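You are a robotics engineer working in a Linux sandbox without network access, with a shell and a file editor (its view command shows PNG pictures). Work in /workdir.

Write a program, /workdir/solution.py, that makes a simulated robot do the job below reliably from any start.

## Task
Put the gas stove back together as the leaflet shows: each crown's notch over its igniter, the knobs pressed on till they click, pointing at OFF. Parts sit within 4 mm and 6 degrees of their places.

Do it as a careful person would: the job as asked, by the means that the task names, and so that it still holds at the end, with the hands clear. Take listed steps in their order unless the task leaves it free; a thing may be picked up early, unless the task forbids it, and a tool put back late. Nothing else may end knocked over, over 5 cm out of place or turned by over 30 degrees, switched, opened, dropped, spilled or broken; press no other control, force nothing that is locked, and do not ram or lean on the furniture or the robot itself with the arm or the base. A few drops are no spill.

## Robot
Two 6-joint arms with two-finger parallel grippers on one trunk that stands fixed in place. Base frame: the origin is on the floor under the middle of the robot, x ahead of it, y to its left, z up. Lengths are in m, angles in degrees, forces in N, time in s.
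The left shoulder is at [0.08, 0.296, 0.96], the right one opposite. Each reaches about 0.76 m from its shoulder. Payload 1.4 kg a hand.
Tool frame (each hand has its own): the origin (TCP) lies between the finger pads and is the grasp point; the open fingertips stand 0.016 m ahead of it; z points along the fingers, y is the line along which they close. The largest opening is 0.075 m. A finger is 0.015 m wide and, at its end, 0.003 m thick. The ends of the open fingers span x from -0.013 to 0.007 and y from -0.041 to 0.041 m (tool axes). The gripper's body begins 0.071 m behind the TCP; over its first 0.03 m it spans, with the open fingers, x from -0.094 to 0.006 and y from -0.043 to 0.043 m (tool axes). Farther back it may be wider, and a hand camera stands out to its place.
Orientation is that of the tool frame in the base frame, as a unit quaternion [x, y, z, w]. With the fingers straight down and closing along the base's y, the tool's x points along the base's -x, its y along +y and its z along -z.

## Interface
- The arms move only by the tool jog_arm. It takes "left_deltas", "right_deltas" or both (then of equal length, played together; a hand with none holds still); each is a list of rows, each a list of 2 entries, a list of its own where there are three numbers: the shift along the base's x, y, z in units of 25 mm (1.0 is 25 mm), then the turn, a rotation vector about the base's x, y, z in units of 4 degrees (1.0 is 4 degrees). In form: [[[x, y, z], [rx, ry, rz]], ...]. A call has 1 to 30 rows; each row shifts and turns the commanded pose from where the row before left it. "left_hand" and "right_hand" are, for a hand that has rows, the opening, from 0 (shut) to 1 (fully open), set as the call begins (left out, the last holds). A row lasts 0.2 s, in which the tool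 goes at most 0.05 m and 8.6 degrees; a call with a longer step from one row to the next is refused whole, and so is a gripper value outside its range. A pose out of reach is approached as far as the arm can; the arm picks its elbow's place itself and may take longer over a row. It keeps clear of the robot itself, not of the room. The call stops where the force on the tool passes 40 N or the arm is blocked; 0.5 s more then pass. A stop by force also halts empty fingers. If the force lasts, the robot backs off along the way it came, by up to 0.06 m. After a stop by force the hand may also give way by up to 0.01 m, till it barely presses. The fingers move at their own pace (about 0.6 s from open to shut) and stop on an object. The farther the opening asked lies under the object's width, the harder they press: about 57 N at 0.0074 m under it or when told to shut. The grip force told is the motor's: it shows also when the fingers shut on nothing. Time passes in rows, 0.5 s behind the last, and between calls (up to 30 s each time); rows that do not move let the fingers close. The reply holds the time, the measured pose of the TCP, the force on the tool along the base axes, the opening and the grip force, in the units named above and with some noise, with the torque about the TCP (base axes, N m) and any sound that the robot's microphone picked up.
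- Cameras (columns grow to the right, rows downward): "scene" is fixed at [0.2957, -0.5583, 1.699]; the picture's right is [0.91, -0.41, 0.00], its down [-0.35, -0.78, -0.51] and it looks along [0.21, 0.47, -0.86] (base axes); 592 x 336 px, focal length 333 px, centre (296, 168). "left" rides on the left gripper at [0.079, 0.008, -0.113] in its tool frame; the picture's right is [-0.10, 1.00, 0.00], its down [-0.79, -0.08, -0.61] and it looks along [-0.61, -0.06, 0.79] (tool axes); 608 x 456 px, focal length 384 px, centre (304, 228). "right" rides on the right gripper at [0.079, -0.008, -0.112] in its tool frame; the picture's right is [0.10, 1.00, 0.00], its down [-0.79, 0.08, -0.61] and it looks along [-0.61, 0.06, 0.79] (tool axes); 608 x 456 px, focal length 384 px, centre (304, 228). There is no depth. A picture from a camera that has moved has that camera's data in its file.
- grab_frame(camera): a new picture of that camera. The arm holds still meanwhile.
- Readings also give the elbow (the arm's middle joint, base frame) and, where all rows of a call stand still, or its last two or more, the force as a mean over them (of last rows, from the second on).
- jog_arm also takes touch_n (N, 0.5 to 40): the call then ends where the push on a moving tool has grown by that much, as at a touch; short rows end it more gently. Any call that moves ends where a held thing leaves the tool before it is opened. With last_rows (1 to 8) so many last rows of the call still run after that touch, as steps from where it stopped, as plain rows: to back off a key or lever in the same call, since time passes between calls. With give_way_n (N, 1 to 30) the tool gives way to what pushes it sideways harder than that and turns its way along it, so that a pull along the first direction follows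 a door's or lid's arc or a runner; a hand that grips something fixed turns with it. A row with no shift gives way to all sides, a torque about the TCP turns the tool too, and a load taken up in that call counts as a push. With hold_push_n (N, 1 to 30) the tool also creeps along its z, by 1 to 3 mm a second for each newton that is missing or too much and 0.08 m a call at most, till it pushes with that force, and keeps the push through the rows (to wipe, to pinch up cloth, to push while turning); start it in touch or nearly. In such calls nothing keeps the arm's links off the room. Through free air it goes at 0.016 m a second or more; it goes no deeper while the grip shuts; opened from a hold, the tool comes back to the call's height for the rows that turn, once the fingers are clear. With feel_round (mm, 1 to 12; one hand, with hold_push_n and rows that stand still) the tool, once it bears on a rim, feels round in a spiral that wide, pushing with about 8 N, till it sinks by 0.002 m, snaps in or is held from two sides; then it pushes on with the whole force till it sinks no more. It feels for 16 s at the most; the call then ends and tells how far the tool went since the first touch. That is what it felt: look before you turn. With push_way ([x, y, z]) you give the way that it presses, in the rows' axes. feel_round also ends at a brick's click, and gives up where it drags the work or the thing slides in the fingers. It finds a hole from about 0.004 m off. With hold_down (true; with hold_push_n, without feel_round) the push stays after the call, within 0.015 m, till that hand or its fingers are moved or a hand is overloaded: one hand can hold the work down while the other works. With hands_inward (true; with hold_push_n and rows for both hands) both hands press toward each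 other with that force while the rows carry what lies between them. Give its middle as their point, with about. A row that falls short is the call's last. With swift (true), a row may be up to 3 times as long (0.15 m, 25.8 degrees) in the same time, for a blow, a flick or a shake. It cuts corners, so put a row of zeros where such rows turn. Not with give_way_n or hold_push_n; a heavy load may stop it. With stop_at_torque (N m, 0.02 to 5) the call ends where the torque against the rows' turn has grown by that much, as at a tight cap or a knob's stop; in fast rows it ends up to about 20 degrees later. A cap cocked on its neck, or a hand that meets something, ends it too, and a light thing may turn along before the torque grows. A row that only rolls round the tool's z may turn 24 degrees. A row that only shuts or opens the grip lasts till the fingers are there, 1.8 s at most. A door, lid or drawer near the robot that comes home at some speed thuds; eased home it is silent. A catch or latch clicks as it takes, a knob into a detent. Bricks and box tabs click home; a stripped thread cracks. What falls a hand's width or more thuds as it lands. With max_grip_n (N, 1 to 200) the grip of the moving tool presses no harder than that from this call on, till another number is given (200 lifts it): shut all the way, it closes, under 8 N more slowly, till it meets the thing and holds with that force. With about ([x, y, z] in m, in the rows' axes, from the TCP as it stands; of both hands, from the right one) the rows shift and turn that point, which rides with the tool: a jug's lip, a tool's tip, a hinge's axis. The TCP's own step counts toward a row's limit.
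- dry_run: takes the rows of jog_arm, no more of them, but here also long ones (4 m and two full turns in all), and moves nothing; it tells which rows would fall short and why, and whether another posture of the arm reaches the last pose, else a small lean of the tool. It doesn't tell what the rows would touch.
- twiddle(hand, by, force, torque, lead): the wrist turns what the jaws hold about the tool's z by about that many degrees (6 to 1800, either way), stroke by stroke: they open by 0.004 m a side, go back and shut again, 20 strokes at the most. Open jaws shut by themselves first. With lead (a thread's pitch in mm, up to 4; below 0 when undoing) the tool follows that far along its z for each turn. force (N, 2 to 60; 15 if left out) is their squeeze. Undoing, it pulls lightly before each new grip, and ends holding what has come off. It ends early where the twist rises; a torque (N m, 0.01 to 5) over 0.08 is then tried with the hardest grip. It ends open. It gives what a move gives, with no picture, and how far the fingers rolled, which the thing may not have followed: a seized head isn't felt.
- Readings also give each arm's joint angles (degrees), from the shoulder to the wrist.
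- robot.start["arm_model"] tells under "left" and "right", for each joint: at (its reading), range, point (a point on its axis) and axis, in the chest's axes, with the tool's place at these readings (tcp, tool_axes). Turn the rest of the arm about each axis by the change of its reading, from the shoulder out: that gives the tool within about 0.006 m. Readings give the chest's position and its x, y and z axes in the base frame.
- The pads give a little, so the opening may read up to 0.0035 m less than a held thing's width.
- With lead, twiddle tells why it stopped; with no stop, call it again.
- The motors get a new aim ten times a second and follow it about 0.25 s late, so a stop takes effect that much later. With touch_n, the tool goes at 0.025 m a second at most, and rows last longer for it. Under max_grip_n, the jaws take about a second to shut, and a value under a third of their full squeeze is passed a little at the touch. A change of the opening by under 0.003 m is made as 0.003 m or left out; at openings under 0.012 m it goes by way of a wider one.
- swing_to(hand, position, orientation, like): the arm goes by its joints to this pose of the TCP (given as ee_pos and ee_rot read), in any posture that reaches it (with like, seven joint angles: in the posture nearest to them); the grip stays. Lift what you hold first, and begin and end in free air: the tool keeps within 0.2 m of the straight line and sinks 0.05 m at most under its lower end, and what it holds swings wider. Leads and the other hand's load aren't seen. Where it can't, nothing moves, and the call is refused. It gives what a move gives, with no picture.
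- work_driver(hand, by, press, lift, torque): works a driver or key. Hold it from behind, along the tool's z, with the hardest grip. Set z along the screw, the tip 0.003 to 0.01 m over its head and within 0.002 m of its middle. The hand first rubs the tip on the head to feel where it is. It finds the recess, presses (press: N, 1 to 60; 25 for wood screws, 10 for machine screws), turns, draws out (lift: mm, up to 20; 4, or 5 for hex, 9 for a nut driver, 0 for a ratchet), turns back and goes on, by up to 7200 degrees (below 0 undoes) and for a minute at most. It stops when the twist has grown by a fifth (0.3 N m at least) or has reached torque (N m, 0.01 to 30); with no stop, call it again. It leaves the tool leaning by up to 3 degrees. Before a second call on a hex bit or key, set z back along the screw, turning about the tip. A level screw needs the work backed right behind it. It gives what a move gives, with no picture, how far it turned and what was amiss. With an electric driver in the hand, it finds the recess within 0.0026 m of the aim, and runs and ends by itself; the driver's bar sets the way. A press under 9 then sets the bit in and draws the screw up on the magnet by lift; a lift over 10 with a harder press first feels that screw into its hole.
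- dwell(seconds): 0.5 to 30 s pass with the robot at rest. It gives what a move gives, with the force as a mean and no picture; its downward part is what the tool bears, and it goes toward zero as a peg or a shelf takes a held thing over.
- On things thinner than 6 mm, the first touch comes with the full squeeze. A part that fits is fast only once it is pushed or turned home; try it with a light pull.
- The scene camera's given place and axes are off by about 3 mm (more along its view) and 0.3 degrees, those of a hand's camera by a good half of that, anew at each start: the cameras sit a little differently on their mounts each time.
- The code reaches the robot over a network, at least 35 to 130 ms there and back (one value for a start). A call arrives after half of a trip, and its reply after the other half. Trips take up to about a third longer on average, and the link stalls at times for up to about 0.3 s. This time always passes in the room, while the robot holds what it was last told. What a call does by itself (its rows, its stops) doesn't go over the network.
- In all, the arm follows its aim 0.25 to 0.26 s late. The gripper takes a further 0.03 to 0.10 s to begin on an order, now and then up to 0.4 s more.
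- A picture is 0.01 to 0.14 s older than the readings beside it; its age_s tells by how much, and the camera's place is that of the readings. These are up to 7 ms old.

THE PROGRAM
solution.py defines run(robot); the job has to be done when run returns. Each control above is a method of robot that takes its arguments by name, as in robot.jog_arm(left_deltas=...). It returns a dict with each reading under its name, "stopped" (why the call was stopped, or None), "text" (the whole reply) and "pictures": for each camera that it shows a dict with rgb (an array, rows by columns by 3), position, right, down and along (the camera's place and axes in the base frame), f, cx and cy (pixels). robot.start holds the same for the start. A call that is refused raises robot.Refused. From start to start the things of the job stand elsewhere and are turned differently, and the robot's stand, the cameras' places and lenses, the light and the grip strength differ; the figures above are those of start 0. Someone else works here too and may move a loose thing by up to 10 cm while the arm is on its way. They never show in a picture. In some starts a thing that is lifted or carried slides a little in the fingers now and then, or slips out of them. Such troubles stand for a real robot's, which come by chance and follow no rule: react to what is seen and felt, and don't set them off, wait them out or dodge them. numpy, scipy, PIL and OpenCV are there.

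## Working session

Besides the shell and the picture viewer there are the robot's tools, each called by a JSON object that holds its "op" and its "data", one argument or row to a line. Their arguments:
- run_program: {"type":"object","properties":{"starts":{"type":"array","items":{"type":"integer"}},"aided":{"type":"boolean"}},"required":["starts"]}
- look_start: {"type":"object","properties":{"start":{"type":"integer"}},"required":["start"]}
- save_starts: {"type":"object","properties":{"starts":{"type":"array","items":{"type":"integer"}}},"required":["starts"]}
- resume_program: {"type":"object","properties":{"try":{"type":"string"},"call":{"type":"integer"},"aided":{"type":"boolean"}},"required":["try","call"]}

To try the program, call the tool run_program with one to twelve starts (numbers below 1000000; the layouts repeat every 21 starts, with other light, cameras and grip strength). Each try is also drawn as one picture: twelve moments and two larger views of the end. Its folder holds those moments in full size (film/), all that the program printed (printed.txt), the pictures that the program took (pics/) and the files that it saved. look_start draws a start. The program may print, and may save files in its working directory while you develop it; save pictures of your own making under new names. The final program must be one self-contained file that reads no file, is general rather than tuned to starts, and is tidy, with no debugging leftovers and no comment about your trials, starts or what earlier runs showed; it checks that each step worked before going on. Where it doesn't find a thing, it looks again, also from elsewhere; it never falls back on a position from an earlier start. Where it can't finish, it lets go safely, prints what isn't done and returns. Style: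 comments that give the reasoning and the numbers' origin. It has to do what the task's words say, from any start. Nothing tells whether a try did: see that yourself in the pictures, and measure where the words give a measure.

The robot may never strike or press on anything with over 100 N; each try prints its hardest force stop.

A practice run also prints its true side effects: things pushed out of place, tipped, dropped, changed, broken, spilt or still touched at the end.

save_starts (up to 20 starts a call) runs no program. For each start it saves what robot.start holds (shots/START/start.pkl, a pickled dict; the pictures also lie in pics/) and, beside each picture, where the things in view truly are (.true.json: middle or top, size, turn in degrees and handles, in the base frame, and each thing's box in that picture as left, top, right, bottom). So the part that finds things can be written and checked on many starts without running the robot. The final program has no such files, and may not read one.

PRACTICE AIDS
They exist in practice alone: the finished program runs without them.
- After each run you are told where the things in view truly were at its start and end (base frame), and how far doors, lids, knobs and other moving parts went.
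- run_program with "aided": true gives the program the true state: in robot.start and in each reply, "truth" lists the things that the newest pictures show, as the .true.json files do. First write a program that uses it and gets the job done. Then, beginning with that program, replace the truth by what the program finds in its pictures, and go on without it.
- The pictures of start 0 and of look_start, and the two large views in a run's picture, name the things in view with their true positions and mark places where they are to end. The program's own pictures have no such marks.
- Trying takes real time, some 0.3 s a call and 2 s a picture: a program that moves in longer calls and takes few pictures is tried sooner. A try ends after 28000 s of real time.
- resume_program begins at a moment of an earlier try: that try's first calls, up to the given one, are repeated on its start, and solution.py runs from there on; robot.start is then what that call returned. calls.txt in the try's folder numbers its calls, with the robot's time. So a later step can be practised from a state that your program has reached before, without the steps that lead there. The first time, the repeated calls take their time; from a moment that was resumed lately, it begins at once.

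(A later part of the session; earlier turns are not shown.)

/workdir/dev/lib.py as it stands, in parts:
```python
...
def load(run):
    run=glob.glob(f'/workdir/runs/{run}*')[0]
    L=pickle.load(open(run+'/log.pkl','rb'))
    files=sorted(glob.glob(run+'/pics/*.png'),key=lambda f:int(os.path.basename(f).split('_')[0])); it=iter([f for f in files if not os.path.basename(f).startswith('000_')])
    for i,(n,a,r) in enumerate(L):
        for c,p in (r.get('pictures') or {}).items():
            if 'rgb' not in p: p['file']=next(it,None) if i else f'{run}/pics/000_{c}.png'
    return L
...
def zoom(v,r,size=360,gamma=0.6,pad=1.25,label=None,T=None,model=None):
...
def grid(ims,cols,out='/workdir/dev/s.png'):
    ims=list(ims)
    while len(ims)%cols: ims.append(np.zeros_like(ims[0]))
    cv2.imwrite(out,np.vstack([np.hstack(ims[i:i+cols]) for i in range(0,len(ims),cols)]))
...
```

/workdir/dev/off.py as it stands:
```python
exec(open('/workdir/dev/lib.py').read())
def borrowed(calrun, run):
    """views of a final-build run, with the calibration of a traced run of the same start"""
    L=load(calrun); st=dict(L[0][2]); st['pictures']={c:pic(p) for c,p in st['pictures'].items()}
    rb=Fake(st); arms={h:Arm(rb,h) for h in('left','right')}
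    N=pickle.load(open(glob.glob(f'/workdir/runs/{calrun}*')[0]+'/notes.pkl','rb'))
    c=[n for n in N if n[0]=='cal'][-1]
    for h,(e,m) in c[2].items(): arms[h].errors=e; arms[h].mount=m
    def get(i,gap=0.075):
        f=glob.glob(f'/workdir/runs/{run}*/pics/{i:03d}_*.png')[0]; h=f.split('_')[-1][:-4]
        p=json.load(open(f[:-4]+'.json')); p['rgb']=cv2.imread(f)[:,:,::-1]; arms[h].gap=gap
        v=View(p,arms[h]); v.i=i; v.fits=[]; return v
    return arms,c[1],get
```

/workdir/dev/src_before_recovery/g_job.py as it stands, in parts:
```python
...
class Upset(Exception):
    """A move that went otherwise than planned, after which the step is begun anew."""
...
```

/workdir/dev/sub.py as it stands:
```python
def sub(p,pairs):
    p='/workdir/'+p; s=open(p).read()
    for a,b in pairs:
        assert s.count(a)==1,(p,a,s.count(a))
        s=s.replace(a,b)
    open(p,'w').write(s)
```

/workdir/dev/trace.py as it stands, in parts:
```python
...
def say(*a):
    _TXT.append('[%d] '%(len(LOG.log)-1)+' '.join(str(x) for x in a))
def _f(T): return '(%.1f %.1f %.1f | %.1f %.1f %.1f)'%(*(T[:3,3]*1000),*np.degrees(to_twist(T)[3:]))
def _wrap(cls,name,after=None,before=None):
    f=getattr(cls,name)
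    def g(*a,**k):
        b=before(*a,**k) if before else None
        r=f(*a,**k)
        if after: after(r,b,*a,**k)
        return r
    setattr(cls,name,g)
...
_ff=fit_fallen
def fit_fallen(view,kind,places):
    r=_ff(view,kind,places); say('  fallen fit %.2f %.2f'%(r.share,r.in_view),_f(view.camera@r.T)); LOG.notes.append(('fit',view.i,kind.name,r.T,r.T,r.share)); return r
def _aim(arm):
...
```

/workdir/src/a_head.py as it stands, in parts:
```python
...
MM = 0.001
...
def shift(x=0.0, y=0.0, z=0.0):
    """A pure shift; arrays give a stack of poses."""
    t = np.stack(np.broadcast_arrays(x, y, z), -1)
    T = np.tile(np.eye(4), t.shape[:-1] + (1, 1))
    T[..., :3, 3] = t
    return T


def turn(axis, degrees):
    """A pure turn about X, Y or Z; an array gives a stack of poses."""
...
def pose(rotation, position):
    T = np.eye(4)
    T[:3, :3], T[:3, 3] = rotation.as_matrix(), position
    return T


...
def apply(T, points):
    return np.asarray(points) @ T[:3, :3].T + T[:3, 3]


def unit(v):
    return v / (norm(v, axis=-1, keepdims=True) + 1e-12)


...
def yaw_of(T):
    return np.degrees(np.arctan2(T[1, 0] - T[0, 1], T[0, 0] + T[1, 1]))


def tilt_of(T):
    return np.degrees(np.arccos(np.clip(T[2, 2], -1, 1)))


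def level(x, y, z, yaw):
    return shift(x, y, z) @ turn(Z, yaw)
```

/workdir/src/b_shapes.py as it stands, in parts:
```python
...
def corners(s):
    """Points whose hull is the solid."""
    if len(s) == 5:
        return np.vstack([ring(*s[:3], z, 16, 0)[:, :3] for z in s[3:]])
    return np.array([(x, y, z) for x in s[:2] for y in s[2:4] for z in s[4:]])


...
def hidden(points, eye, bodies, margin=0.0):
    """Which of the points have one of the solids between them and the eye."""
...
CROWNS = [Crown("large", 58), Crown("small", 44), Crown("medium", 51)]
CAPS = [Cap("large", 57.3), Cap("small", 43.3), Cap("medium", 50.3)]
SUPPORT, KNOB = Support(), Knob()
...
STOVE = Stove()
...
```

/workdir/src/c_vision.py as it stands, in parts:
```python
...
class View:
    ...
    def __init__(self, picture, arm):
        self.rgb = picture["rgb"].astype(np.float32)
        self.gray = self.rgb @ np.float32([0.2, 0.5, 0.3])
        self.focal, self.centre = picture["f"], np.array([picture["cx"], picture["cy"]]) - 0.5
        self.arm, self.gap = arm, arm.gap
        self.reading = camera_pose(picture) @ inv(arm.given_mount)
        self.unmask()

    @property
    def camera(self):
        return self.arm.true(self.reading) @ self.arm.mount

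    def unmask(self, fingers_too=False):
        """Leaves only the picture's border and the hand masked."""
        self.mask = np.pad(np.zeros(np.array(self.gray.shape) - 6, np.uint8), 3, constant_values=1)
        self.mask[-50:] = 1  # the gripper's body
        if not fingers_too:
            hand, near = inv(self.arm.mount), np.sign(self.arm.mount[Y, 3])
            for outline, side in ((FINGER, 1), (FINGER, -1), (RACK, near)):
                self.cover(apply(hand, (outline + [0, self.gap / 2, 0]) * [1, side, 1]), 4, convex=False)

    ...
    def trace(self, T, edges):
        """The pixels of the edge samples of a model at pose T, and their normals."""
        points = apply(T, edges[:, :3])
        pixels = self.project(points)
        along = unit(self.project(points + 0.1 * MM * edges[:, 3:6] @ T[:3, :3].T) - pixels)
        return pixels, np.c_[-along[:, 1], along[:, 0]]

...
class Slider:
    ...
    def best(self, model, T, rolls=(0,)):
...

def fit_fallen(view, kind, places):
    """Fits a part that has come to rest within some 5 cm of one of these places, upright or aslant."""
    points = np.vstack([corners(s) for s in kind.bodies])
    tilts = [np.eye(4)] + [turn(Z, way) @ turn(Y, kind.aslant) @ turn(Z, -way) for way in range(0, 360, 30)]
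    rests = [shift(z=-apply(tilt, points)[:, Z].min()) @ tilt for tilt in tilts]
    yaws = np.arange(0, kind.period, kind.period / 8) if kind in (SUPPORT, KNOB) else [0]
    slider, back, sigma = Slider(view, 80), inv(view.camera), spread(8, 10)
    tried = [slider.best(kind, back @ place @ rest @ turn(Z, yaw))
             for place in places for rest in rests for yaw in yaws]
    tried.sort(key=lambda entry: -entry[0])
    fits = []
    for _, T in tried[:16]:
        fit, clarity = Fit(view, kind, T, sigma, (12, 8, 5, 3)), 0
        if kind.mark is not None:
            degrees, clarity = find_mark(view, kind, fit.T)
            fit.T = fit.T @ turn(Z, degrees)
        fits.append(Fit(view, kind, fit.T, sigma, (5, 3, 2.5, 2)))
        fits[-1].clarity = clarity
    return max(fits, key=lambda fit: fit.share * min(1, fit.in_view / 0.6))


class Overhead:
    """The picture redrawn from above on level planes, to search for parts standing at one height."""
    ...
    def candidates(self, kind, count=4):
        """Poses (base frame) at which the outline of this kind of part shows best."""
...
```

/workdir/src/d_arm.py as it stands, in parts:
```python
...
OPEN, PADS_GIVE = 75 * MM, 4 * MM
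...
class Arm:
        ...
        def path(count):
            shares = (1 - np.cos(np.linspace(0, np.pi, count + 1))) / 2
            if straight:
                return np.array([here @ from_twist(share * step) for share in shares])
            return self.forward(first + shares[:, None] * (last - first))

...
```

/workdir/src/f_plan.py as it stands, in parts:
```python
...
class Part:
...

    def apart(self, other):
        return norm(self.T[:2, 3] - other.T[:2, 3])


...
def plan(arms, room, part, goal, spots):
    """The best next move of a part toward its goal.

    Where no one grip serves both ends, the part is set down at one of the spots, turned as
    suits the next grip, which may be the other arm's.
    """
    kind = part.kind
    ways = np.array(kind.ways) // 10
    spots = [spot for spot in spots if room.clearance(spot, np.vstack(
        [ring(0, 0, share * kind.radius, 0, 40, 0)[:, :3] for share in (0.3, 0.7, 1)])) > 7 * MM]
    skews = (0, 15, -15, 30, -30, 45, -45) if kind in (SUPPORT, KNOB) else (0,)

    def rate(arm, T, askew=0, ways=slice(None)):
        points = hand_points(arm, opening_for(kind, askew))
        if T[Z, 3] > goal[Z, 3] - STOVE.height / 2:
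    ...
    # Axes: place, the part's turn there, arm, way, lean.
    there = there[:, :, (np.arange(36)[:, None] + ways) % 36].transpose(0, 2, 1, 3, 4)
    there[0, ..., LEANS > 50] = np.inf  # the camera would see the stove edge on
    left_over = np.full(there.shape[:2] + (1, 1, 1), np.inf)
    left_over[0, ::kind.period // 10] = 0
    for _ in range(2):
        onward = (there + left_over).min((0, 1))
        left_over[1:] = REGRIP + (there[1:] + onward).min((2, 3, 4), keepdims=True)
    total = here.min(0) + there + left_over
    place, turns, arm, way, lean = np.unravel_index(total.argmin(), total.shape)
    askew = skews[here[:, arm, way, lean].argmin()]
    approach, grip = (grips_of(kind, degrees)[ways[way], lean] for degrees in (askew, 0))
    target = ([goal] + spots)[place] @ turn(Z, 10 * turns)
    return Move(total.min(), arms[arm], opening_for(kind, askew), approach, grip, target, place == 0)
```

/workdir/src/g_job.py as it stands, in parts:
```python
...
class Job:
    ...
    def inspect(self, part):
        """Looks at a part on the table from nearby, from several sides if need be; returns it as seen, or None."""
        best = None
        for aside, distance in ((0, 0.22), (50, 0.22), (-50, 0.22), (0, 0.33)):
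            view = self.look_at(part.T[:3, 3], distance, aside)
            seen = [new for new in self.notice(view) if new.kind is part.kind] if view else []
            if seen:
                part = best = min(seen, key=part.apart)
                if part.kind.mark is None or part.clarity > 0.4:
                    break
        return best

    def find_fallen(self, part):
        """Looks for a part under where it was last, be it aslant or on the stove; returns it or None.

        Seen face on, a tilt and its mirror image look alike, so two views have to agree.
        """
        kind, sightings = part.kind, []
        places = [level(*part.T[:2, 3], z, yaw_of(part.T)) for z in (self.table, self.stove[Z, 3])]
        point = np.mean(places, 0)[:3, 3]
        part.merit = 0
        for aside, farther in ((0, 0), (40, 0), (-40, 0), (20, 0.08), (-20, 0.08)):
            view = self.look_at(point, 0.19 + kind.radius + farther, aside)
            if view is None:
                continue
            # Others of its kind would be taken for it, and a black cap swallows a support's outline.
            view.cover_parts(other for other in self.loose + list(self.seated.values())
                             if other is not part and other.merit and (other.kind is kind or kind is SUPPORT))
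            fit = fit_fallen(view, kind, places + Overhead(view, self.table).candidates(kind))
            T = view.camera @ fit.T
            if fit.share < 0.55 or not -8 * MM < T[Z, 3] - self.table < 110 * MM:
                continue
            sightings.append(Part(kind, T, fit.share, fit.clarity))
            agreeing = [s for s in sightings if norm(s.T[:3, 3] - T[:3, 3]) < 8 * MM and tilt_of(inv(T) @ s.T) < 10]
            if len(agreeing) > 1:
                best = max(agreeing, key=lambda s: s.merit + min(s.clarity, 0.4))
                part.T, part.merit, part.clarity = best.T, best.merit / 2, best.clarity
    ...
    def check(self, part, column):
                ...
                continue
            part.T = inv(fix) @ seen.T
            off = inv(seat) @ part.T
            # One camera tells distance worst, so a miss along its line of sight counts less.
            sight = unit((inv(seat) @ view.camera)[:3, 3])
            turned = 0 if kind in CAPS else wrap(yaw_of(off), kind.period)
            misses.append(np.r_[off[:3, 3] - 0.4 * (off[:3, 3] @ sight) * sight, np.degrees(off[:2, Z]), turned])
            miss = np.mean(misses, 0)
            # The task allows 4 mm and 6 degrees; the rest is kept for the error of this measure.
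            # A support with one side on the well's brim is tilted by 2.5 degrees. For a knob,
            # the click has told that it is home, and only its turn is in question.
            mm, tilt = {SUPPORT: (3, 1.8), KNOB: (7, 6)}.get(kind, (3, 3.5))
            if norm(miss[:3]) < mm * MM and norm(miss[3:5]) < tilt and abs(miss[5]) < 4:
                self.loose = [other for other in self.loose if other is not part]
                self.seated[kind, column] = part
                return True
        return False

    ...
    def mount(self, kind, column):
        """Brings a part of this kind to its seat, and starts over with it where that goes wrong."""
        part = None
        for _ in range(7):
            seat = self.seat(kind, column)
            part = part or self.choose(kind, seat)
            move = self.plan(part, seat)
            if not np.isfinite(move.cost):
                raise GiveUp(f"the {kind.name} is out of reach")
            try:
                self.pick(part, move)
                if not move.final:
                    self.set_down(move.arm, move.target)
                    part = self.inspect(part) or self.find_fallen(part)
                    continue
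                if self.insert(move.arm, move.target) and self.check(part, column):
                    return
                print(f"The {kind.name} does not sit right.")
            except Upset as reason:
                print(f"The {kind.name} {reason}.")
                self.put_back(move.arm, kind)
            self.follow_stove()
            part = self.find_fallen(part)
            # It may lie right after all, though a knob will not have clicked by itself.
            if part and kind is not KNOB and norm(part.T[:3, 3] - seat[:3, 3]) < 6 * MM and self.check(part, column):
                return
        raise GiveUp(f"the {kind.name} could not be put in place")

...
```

```bash
cd /workdir; grep -h "check .*crown" runs/01[89]*/trace.txt runs/02*/trace.txt | awk '{print $5, $12}' | tr -d ')' | sort -k2 -n | tr '\n' ';'; echo
python3 - <<'E'
exec(open('/workdir/dev/sub.py').read())
sub('src/c_vision.py',[('''def fit_fallen(view, kind, places):
    """Fits a part that has come to rest within some 5 cm of one of these places, upright or aslant."""
    points = np.vstack([corners(s) for s in kind.bodies])
    tilts = [np.eye(4)] + [turn(Z, way) @ turn(Y, kind.aslant) @ turn(Z, -way) for way in range(0, 360, 30)]
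''','''def fit_fallen(view, kind, stove, places, guesses):
    """Fits a part that lies at one of the guesses, or upright or aslant within some 5 cm of one of the places."""
    points = np.vstack([corners(s) for s in kind.bodies])
    # An igniter or a brim under one side gives about a third of the full tilt.
    tilts = [np.eye(4)] + [turn(Z, way) @ turn(Y, tilt) @ turn(Z, -way)
                           for tilt, step in ((kind.aslant, 30), (kind.aslant / 3, 60)) for way in range(0, 360, step)]
'''),
('''    tried = [slider.best(kind, back @ place @ rest @ turn(Z, yaw))
             for place in places for rest in rests for yaw in yaws]
    tried.sort(key=lambda entry: -entry[0])
    fits = []
    for _, T in tried[:16]:
''','''    eye = inv(back @ stove)

    def possible(T):
        """Seen edge on, a part would match the stove's own edges, but lie in it or behind it."""
        return not hidden(apply(eye @ T, [(0, 0, kind.height)]), eye[:3, 3], STOVE.body, -6 * MM)[0]

    tried = [slider.best(kind, back @ place @ rest @ turn(Z, yaw))
             for place in places for rest in rests for yaw in yaws]
    tried.sort(key=lambda entry: (not possible(entry[1]), -entry[0]))
    fits = []
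    for T in [T for _, T in tried[:16]] + [back @ guess for guess in guesses]:
'''),
('''        fits[-1].clarity = clarity
    return max''','''        fits[-1].clarity = clarity
        fits[-1].share *= possible(fits[-1].T)
    return max''')])
sub('src/g_job.py',[('''fit_fallen(view, kind, places + Overhead(view, self.table).candidates(kind))''',
'''fit_fallen(view, kind, self.stove, places + Overhead(view, self.table).candidates(kind),
                             [part.T] + [s.T for s in sightings])'''),
('''        part.merit = 0
        for aside, farther''','''        part.merit = part.clarity = 0
        for aside, farther'''),
('''                if part.kind.mark is None or part.clarity > 0.4:
''','''                if part.turn_known:
''')])
sub('src/f_plan.py',[('''    def apart(self, other):''','''    @property
    def turn_known(self):
        return self.kind.mark is None or self.clarity > 0.4

    def apart(self, other):'''),
('''    total = here.min(0) + there + left_over
''','''    total = here.min(0) + there + left_over
    if not part.turn_known:
        total[0] = np.inf
'''),
('''    Where no one grip serves both ends, the part is set down at one of the spots, turned as
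    suits the next grip, which may be the other arm's.
''','''    Where no one grip serves both ends, the part is set down at one of the spots, turned as
    suits the next grip, which may be the other arm's. So is a part whose mark does not show
    as it lies, to be seen upright and in other light.
''')])
sub('dev/trace.py',[('''def fit_fallen(view,kind,places):
    r=_ff(view,kind,places);''','''def fit_fallen(view,kind,*a):
    r=_ff(view,kind,*a);'''),("say('  fallen fit %.2f %.2f'%(r.share,r.in_view)","say('  fallen fit %.2f %.2f clar %.2f'%(r.share,r.in_view,r.clarity)")])
E
cat > dev/z1.py <<'E'
exec(open('/workdir/dev/off.py').read())
arms,S,get=borrowed('023_start24','022_start24')
k=CROWNS[1]; table=S[2,3]-STOVE.height
ims=[]
def f_(T): return '(%.1f %.1f %.1f | tilt %.1f yaw %.1f)'%(*(T[:3,3]*1000),tilt_of(T),yaw_of(T))
seat=S@shift(0,*k.seat); print('seat',f_(seat))
for ids,last in (((299,301),level(0.545,-0.382,table+.02,-104)),((327,329),level(0.5,-0.36,table+.08,-104)),((381,383,385,388,390),shift(z=.003)@seat),((392,394,397),shift(z=.003)@seat)):
  G=[last]
  for i in ids:
    v=get(i); t=time.time()
    places=[level(*last[:2,3],z,yaw_of(last)) for z in (table,S[2,3])]
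    f=fit_fallen(v,k,S,places+Overhead(v,table).candidates(k),G); T=v.camera@f.T
    if f.share>.55: G.append(T)
    print(i,'%.2f %.2f clar %.2f'%(f.share,f.in_view,f.clarity),f_(T),'elev %.0f'%np.degrees(np.arcsin(unit(inv(f.T)[:3,3])[2])),'%.1fs'%(time.time()-t))
    ims.append(zoom(v,None,300,T=f.T,model=k,label=str(i),pad=1.6))
grid(ims,4)
E
OMP_NUM_THREADS=1 timeout 500 python3 dev/z1.py
```

```text
True -1.1;True -1.1;True -1.1;True -0.9;True -0.8;True -0.8;True -0.7;True -0.7;True -0.7;True -0.7;True -0.6;True -0.6;True -0.5;True -0.5;True -0.4;False -0.3;True -0.3;True -0.3;True -0.3;True -0.2;True -0.2;True -0.2;True -0.1;True -0.1;True -0.1;True -0.1;True -0.0;True -0.0;True 0.0;True 0.1;True 0.1;True 0.1;True 0.2;True 0.2;True 0.2;True 0.2;True 0.2;True 0.3;True 0.3;False 0.4;True 0.4;True 0.4;True 0.4;True 0.4;True 0.5;True 0.5;True 0.5;True 0.5;True 0.7;True 1.2;False 6.3;False 6.3;
seat (618.0 -19.8 800.3 | tilt 0.0 yaw -81.9)
299 0.86 1.00 clar 1.95 (538.9 -383.9 747.0 | tilt 31.9 yaw -112.3) elev 85 0.7s
301 0.81 1.00 clar 1.18 (540.4 -381.0 750.8 | tilt 39.6 yaw -111.0) elev 65 0.6s
327 0.74 1.00 clar 0.08 (482.1 -396.3 751.0 | tilt 40.2 yaw -89.9) elev 27 0.7s
329 0.71 1.00 clar 0.09 (482.8 -395.5 749.8 | tilt 39.9 yaw -80.6) elev 30 0.7s
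381 0.80 1.00 clar 1.24 (618.9 -21.5 803.9 | tilt 12.7 yaw -112.3) elev 18 0.7s
383 0.75 1.00 clar 1.76 (618.3 -20.3 803.6 | tilt 12.6 yaw -113.3) elev 17 0.6s
385 0.80 1.00 clar 0.50 (618.6 -20.3 803.3 | tilt 12.8 yaw -111.7) elev 13 0.6s
388 0.74 1.00 clar 1.37 (618.5 -20.7 803.5 | tilt 12.8 yaw -112.9) elev 26 0.8s
390 0.75 1.00 clar 1.29 (618.9 -20.3 803.5 | tilt 12.5 yaw -112.3) elev 24 0.8s
392 0.88 1.00 clar 1.64 (618.9 -21.6 803.5 | tilt 12.7 yaw -112.4) elev 26 0.7s
394 0.74 1.00 clar 0.19 (617.3 -20.8 803.9 | tilt 12.7 yaw -111.6) elev 17 0.6s
397 0.65 1.00 clar 0.29 (619.2 -21.7 803.1 | tilt 12.7 yaw -94.6) elev 11 0.7s
```

View /workdir/dev/s.png

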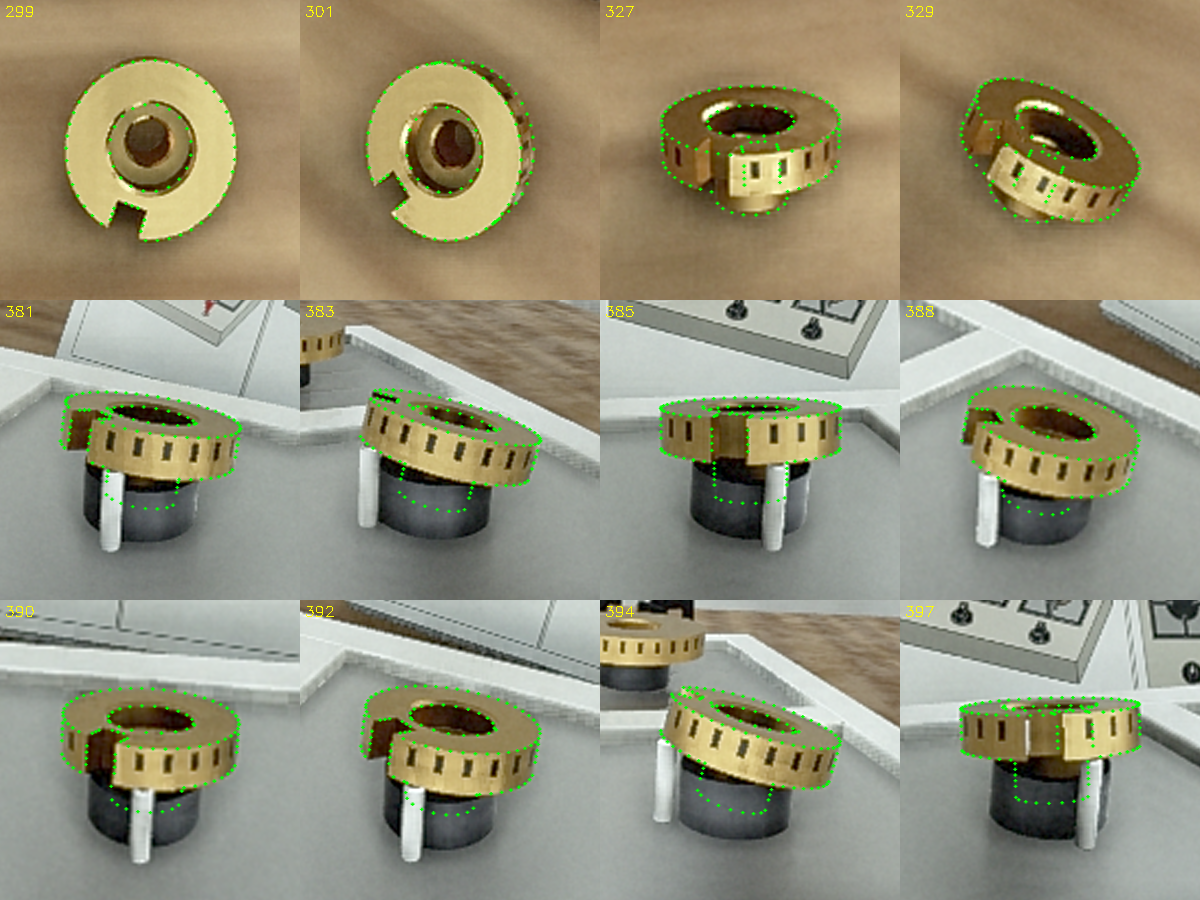

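```bash
cd /workdir; python3 - <<'E'
exec(open('/workdir/dev/sub.py').read())
sub('src/g_job.py',[('''            # The task allows 4 mm and 6 degrees; the rest is kept for the error of this measure.
            # A support with one side on the well's brim is tilted by 2.5 degrees. For a knob,
            # the click has told that it is home, and only its turn is in question.
            mm, tilt = {SUPPORT: (3, 1.8), KNOB: (7, 6)}.get(kind, (3, 3.5))
            if norm(miss[:3]) < mm * MM and norm(miss[3:5]) < tilt and abs(miss[5]) < 4:
''','''            # The task allows 4 mm and 6 degrees; the rest is kept for the error of this measure, and
            # for what a cap may turn its crown. A support with one side on the well's brim is tilted
            # by 2.5 degrees. For a knob, the click has told that it is home; only its turn is in question.
            mm, tilt, degrees = {SUPPORT: (3, 1.8, 4), KNOB: (7, 6, 4)}.get(kind, (3, 3.5, 3))
            if norm(miss[:3]) < mm * MM and norm(miss[3:5]) < tilt and abs(miss[5]) < degrees:
'''),('''        for _ in range(7):
            seat = self.seat(kind, column)''','''        for _ in range(10):
            seat = self.seat(kind, column)''')])
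E
cat > dev/drop.py <<'E'

# ---- dev: lets parts fall at random points of a carry, and goes on after a part is given up
import random as _rnd
_DROP={'when':None,'left':0}
def _truth(kind):
    key='support' if kind is SUPPORT else 'knob' if kind is KNOB else kind.name.replace(' ',' burner ')
    return [([round(c*1000) for c in t['centre']],t['yaw'],[round(z*1000) for z in t['foot_top_z']]) for t in (LOG.truth or []) if key in t['name']]
_mount1=Job.mount
def _mount(job,kind,column):
    _DROP['left']=_rnd.choice([1,1,1,2,0]) if kind in CROWNS else _rnd.choice([1,1,0])
    if kind in CAPS and (CROWNS[column],column) not in job.seated: return
    try: _mount1(job,kind,column)
    except GiveUp as r: print('GAVE UP',r); say('!! GAVE UP',r)
Job.mount=_mount
_secure1=Job.secure
Job.secure=lambda job,kind,column: (kind,column) in job.seated and _secure1(job,kind,column)
_pick1=Job.pick
def _pick(job,part,m):
    _DROP['when']=_rnd.choice(['rise','travel','travel','travel']) if _DROP['left'] else None
    return _pick1(job,part,m)
Job.pick=_pick
_play1=Arm.play
def _play2(arm,path,opening=None,rest=1,**o):
    w=_DROP['when']
    if arm.load and w and len(path)>4 and (np.array(path)[-1,2,3]-np.array(path)[0,2,3]>.02 if w=='rise' else len(path)>18):
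        _DROP['when']=None; _DROP['left']-=1; path=np.array(path); k=_rnd.randint(2,len(path)-2 if w=='rise' else int(.75*len(path)))
        _play1(arm,path[:k+1],rest=0); load,arm.load=arm.load,None
        say('  DROP',load.kind.name,w,k,len(path),_f(load.T))
        _play1(arm,path[k:k+31],min(OPEN,load.kind.width+.01),rest=0); load.T=arm.pose@arm.held
        _play1(arm,[arm.reading],0,rest=4)
        raise Upset('was dropped')
    return _play1(arm,path,opening,rest,**o)
Arm.play=_play2
_wrap(Job,'find_fallen',lambda r,b,job,part:say('   truth',_truth(part.kind)))
E
python3 dev/build.py dev dev/trace.py dev/drop.py; grep -n "foot_top_z" shots/0/pics/000_scene.true.json | head -1 | cut -c1-600; df -h /workdir | tail -1
```

```text
1741 lines
1:{"time_s": 0.0, "things": [{"name": "gas stove", "centre": [0.606, -0.025, 0.776], "size": [0.42, 0.245, 0.073], "yaw": -89.0, "tilt": 0, "foot_top_z": [0.74, 0.813], "box": [259, 96, 376, 223]}, {"name": "large burner crown", "centre": [0.409, -0.073, 0.751], "size": [0.057, 0.057, 0.022], "yaw": 120.0, "tilt": 0, "foot_top_z": [0.74, 0.762], "box": [257, 179, 276, 197]}, {"name": "large burner cap", "centre": [0.351, -0.289, 0.746], "size": [0.058, 0.058, 0.013], "yaw": -155.0, "tilt": 0, "foot_top_z": [0.74, 0.753]}, {"name": "square pan support", "centre": [0.567, 0.274, 0.762], "size": 
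/dev/vda        252G  4.6G   77G   6% /
```

{"op": "run_program", "data": {
  "starts": [3,7,9,10],
  "aided": true
}}

```text
start 3: the program ran to its end; ended at 2876 s after 1603 calls; force stops 0; side effects: none; picture: runs/024_start3/film.png
truly, at the start (base frame, m): gas stove middle [0.601, -0.025, 0.776], turned -82.0 degrees; large burner crown middle [0.377, 0.067, 0.751], turned 117.0 degrees; large burner cap middle [0.412, -0.299, 0.746], turned -86.0 degrees; square pan support middle [0.617, 0.403, 0.762], turned -67.0 degrees; small burner crown middle [0.55, -0.386, 0.751], turned -104.0 degrees; small burner cap middle [0.41, -0.479, 0.746], turned -121.0 degrees; square pan support middle [0.449, 0.368, 0.762], turned 120.0 degrees; medium burner crown middle [0.539, -0.296, 0.751], turned 103.0 degrees; medium burner cap middle [0.382, -0.101, 0.746], turned 126.0 degrees; square pan support middle [0.685, -0.39, 0.762], turned 134.0 degrees; control knob middle [0.519, 0.248, 0.751], turned 106.0 degrees; control knob middle [0.395, -0.183, 0.751], turned -129.0 degrees; control knob middle [0.506, 0.481, 0.751], turned -94.0 degrees
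truly, at the end (base frame, m): gas stove middle [0.601, -0.025, 0.776], turned -82.0 degrees; large burner crown middle [0.604, 0.114, 0.805], turned -81.0 degrees; large burner cap middle [0.603, 0.114, 0.816], turned -4.0 degrees; square pan support middle [0.603, 0.112, 0.814], turned -82.0 degrees; small burner crown middle [0.625, -0.021, 0.808], turned -92.0 degrees; small burner cap middle [0.449, -0.445, 0.746], turned -114.0 degrees; square pan support middle [0.622, -0.021, 0.814], turned 98.0 degrees; medium burner crown middle [0.643, -0.155, 0.807], turned -72.0 degrees; medium burner cap middle [0.393, -0.094, 0.746], turned 126.0 degrees; square pan support middle [0.641, -0.154, 0.814], turned -172.0 degrees; control knob middle [0.513, -0.037, 0.812], turned -82.0 degrees; control knob middle [0.532, -0.171, 0.812], turned -82.0 degrees; control knob middle [0.495, 0.097, 0.812], turned -82.0 degrees
The large crown was dropped.
The medium crown was dropped.
The medium cap was dropped.
The medium cap does not sit right.
The medium cap could not be reached.
The medium cap does not sit right.
The small cap was dropped.
The small cap does not sit right.
The small cap does not go in.
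The small cap does not sit right.
GAVE UP the small cap is out of reach
The pan support was dropped.
The pan support was dropped.
The knob was dropped.
The stove is put together.

start 7: the program ran to its end; ended at 1493 s after 854 calls; force stops 0; side effects: none; picture: runs/024_start7/film.png
truly, at the start (base frame, m): gas stove middle [0.599, 0.003, 0.776], turned -90.0 degrees; large burner crown middle [0.363, 0.073, 0.751], turned 88.0 degrees; large burner cap middle [0.368, -0.071, 0.746], turned -98.0 degrees; square pan support middle [0.593, 0.373, 0.762], turned -144.0 degrees; small burner crown middle [0.543, -0.408, 0.751], turned -13.0 degrees; small burner cap middle [0.465, -0.426, 0.746], turned -175.0 degrees; square pan support middle [0.388, 0.405, 0.762], turned -156.0 degrees; medium burner crown middle [0.451, -0.311, 0.751], turned -49.0 degrees; medium burner cap middle [0.37, -0.381, 0.746], turned 76.0 degrees; square pan support middle [0.658, -0.345, 0.762], turned -75.0 degrees; control knob middle [0.424, 0.203, 0.751], turned -76.0 degrees; control knob middle [0.377, -0.284, 0.751], turned 14.0 degrees; control knob middle [0.517, 0.255, 0.751], turned -111.0 degrees
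truly, at the end (base frame, m): gas stove middle [0.6, 0.003, 0.776], turned -90.0 degrees; large burner crown middle [0.624, 0.138, 0.807], turned -75.0 degrees; large burner cap middle [0.427, 0.052, 0.747], turned 92.0 degrees; square pan support middle [0.621, 0.137, 0.814], turned 180.0 degrees; small burner crown middle [0.623, 0.003, 0.805], turned -91.0 degrees; small burner cap middle [0.621, 0.003, 0.816], turned -132.0 degrees; square pan support middle [0.621, 0.004, 0.814], turned -180.0 degrees; medium burner crown middle [0.453, -0.311, 0.751], turned -49.0 degrees; medium burner cap middle [0.37, -0.381, 0.746], turned 76.0 degrees; square pan support middle [0.62, -0.133, 0.814], turned -90.0 degrees; control knob middle [0.512, 0.139, 0.812], turned -90.0 degrees; control knob middle [0.51, -0.131, 0.812], turned -90.0 degrees; control knob middle [0.511, 0.004, 0.812], turned -91.0 degrees
The large crown was dropped.
The large crown was dropped.
The medium crown was dropped.
GAVE UP the medium crown is out of reach
The large cap was dropped.
The large cap meets something over its seat.
The pan support was dropped.
The stove is put together.

start 9: the program ran to its end; ended at 3775 s after 1899 calls; force stops 0; side effects: none; picture: runs/024_start9/film.png
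truly, at the start (base frame, m): gas stove middle [0.612, -0.006, 0.776], turned -96.0 degrees; large burner crown middle [0.393, -0.012, 0.751], turned 124.0 degrees; large burner cap middle [0.393, -0.117, 0.746], turned 86.0 degrees; square pan support middle [0.697, 0.309, 0.762], turned 13.0 degrees; small burner crown middle [0.505, -0.374, 0.751], turned -141.0 degrees; small burner cap middle [0.411, -0.387, 0.746], turned -100.0 degrees; square pan support middle [0.469, 0.29, 0.762], turned -90.0 degrees; medium burner crown middle [0.478, -0.268, 0.751], turned 1.0 degrees; medium burner cap middle [0.399, -0.272, 0.746], turned 6.0 degrees; square pan support middle [0.633, -0.39, 0.762], turned 135.0 degrees; control knob middle [0.392, 0.106, 0.751], turned 132.0 degrees; control knob middle [0.383, -0.201, 0.751], turned -130.0 degrees; control knob middle [0.501, 0.427, 0.751], turned -52.0 degrees
truly, at the end (base frame, m): gas stove middle [0.612, -0.006, 0.776], turned -96.0 degrees; large burner crown middle [0.649, 0.127, 0.805], turned -97.0 degrees; large burner cap middle [0.65, 0.128, 0.816], turned 171.0 degrees; square pan support middle [0.669, 0.309, 0.762], turned 13.0 degrees; small burner crown middle [0.635, -0.007, 0.805], turned -98.0 degrees; small burner cap middle [0.628, -0.192, 0.801], turned -90.0 degrees; square pan support middle [0.648, 0.126, 0.814], turned -96.0 degrees; medium burner crown middle [0.581, -0.186, 0.803], turned -76.0 degrees; medium burner cap middle [0.399, -0.272, 0.746], turned 6.0 degrees; square pan support middle [0.633, -0.008, 0.814], turned 173.0 degrees; control knob middle [0.509, -0.13, 0.812], turned -96.0 degrees; control knob middle [0.539, 0.138, 0.812], turned -96.0 degrees; control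 knob middle [0.587, 0.16, 0.811], turned -49.0 degrees
The medium crown was dropped.
GAVE UP the medium crown is out of reach
The small crown was dropped.
The small crown is not where it was.
The small cap was dropped.
The small cap does not sit right.
The small cap does not sit right.
The small cap does not sit right.
The small cap does not sit right.
The small cap does not sit right.
The small cap does not sit right.
The small cap does not sit right.
The small cap does not sit right.
The small cap does not sit right.
GAVE UP the small cap could not be put in place
The pan support was dropped.
The pan support meets something over its seat.
The pan support meets something over its seat.
The pan support meets something over its seat.
The pan support meets something over its seat.
The pan support meets something over its seat.
The pan support meets something over its seat.
The pan support meets something over its seat.
The pan support meets something over its seat.
The pan support meets something over its seat.
The pan support meets something over its seat.
GAVE UP the pan support could not be put in place
The pan support was dropped.
The knob was dropped.
The knob was dropped.
GAVE UP no knob was found
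The stove is put together.

start 10: the program ran to its end; ended at 4131 s after 1697 calls; force stops 0; side effects: none; picture: runs/024_start10/film.png
truly, at the start (base frame, m): gas stove middle [0.665, -0.059, 0.776], turned -86.0 degrees; large burner crown middle [0.467, 0.104, 0.751], turned -72.0 degrees; large burner cap middle [0.466, -0.052, 0.746], turned -114.0 degrees; square pan support middle [0.759, 0.266, 0.762], turned 160.0 degrees; small burner crown middle [0.468, -0.406, 0.751], turned -138.0 degrees; small burner cap middle [0.538, -0.505, 0.746], turned -171.0 degrees; square pan support middle [0.457, 0.251, 0.762], turned -15.0 degrees; medium burner crown middle [0.431, -0.314, 0.751], turned 10.0 degrees; medium burner cap middle [0.478, -0.205, 0.746], turned 81.0 degrees; square pan support middle [0.668, -0.458, 0.762], turned 61.0 degrees; control knob middle [0.39, 0.119, 0.751], turned 175.0 degrees; control knob middle [0.439, -0.14, 0.751], turned -8.0 degrees; control knob middle [0.511, 0.441, 0.751], turned 41.0 degrees
truly, at the end (base frame, m): gas stove middle [0.665, -0.059, 0.776], turned -86.0 degrees; large burner crown middle [0.678, 0.078, 0.805], turned -85.0 degrees; large burner cap middle [0.679, 0.078, 0.816], turned -86.0 degrees; square pan support middle [0.677, 0.076, 0.814], turned -176.0 degrees; small burner crown middle [0.542, -0.506, 0.751], turned -119.0 degrees; small burner cap middle [0.689, -0.057, 0.809], turned -95.0 degrees; square pan support middle [0.686, -0.059, 0.814], turned -86.0 degrees; medium burner crown middle [0.611, -0.371, 0.751], turned 94.0 degrees; medium burner cap middle [0.478, -0.205, 0.746], turned 81.0 degrees; square pan support middle [0.696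, -0.193, 0.814], turned 94.0 degrees; control knob middle [0.465, 0.12, 0.758], turned -137.0 degrees; control knob middle [0.567, 0.069, 0.812], turned -86.0 degrees; control knob middle [0.51, 0.105, 0.752], turned -136.0 degrees
The large crown was dropped.
The large crown was dropped.
The medium crown was dropped.
GAVE UP no medium crown was found
The small crown slipped out.
The small cap was dropped.
The small cap does not sit right.
The pan support was dropped.
The pan support was dropped.
The pan support does not sit right.
The knob was dropped.
The knob was dropped.
GAVE UP no knob was found
The knob is not where it was.
GAVE UP the knob is out of reach
The stove is put together.
```

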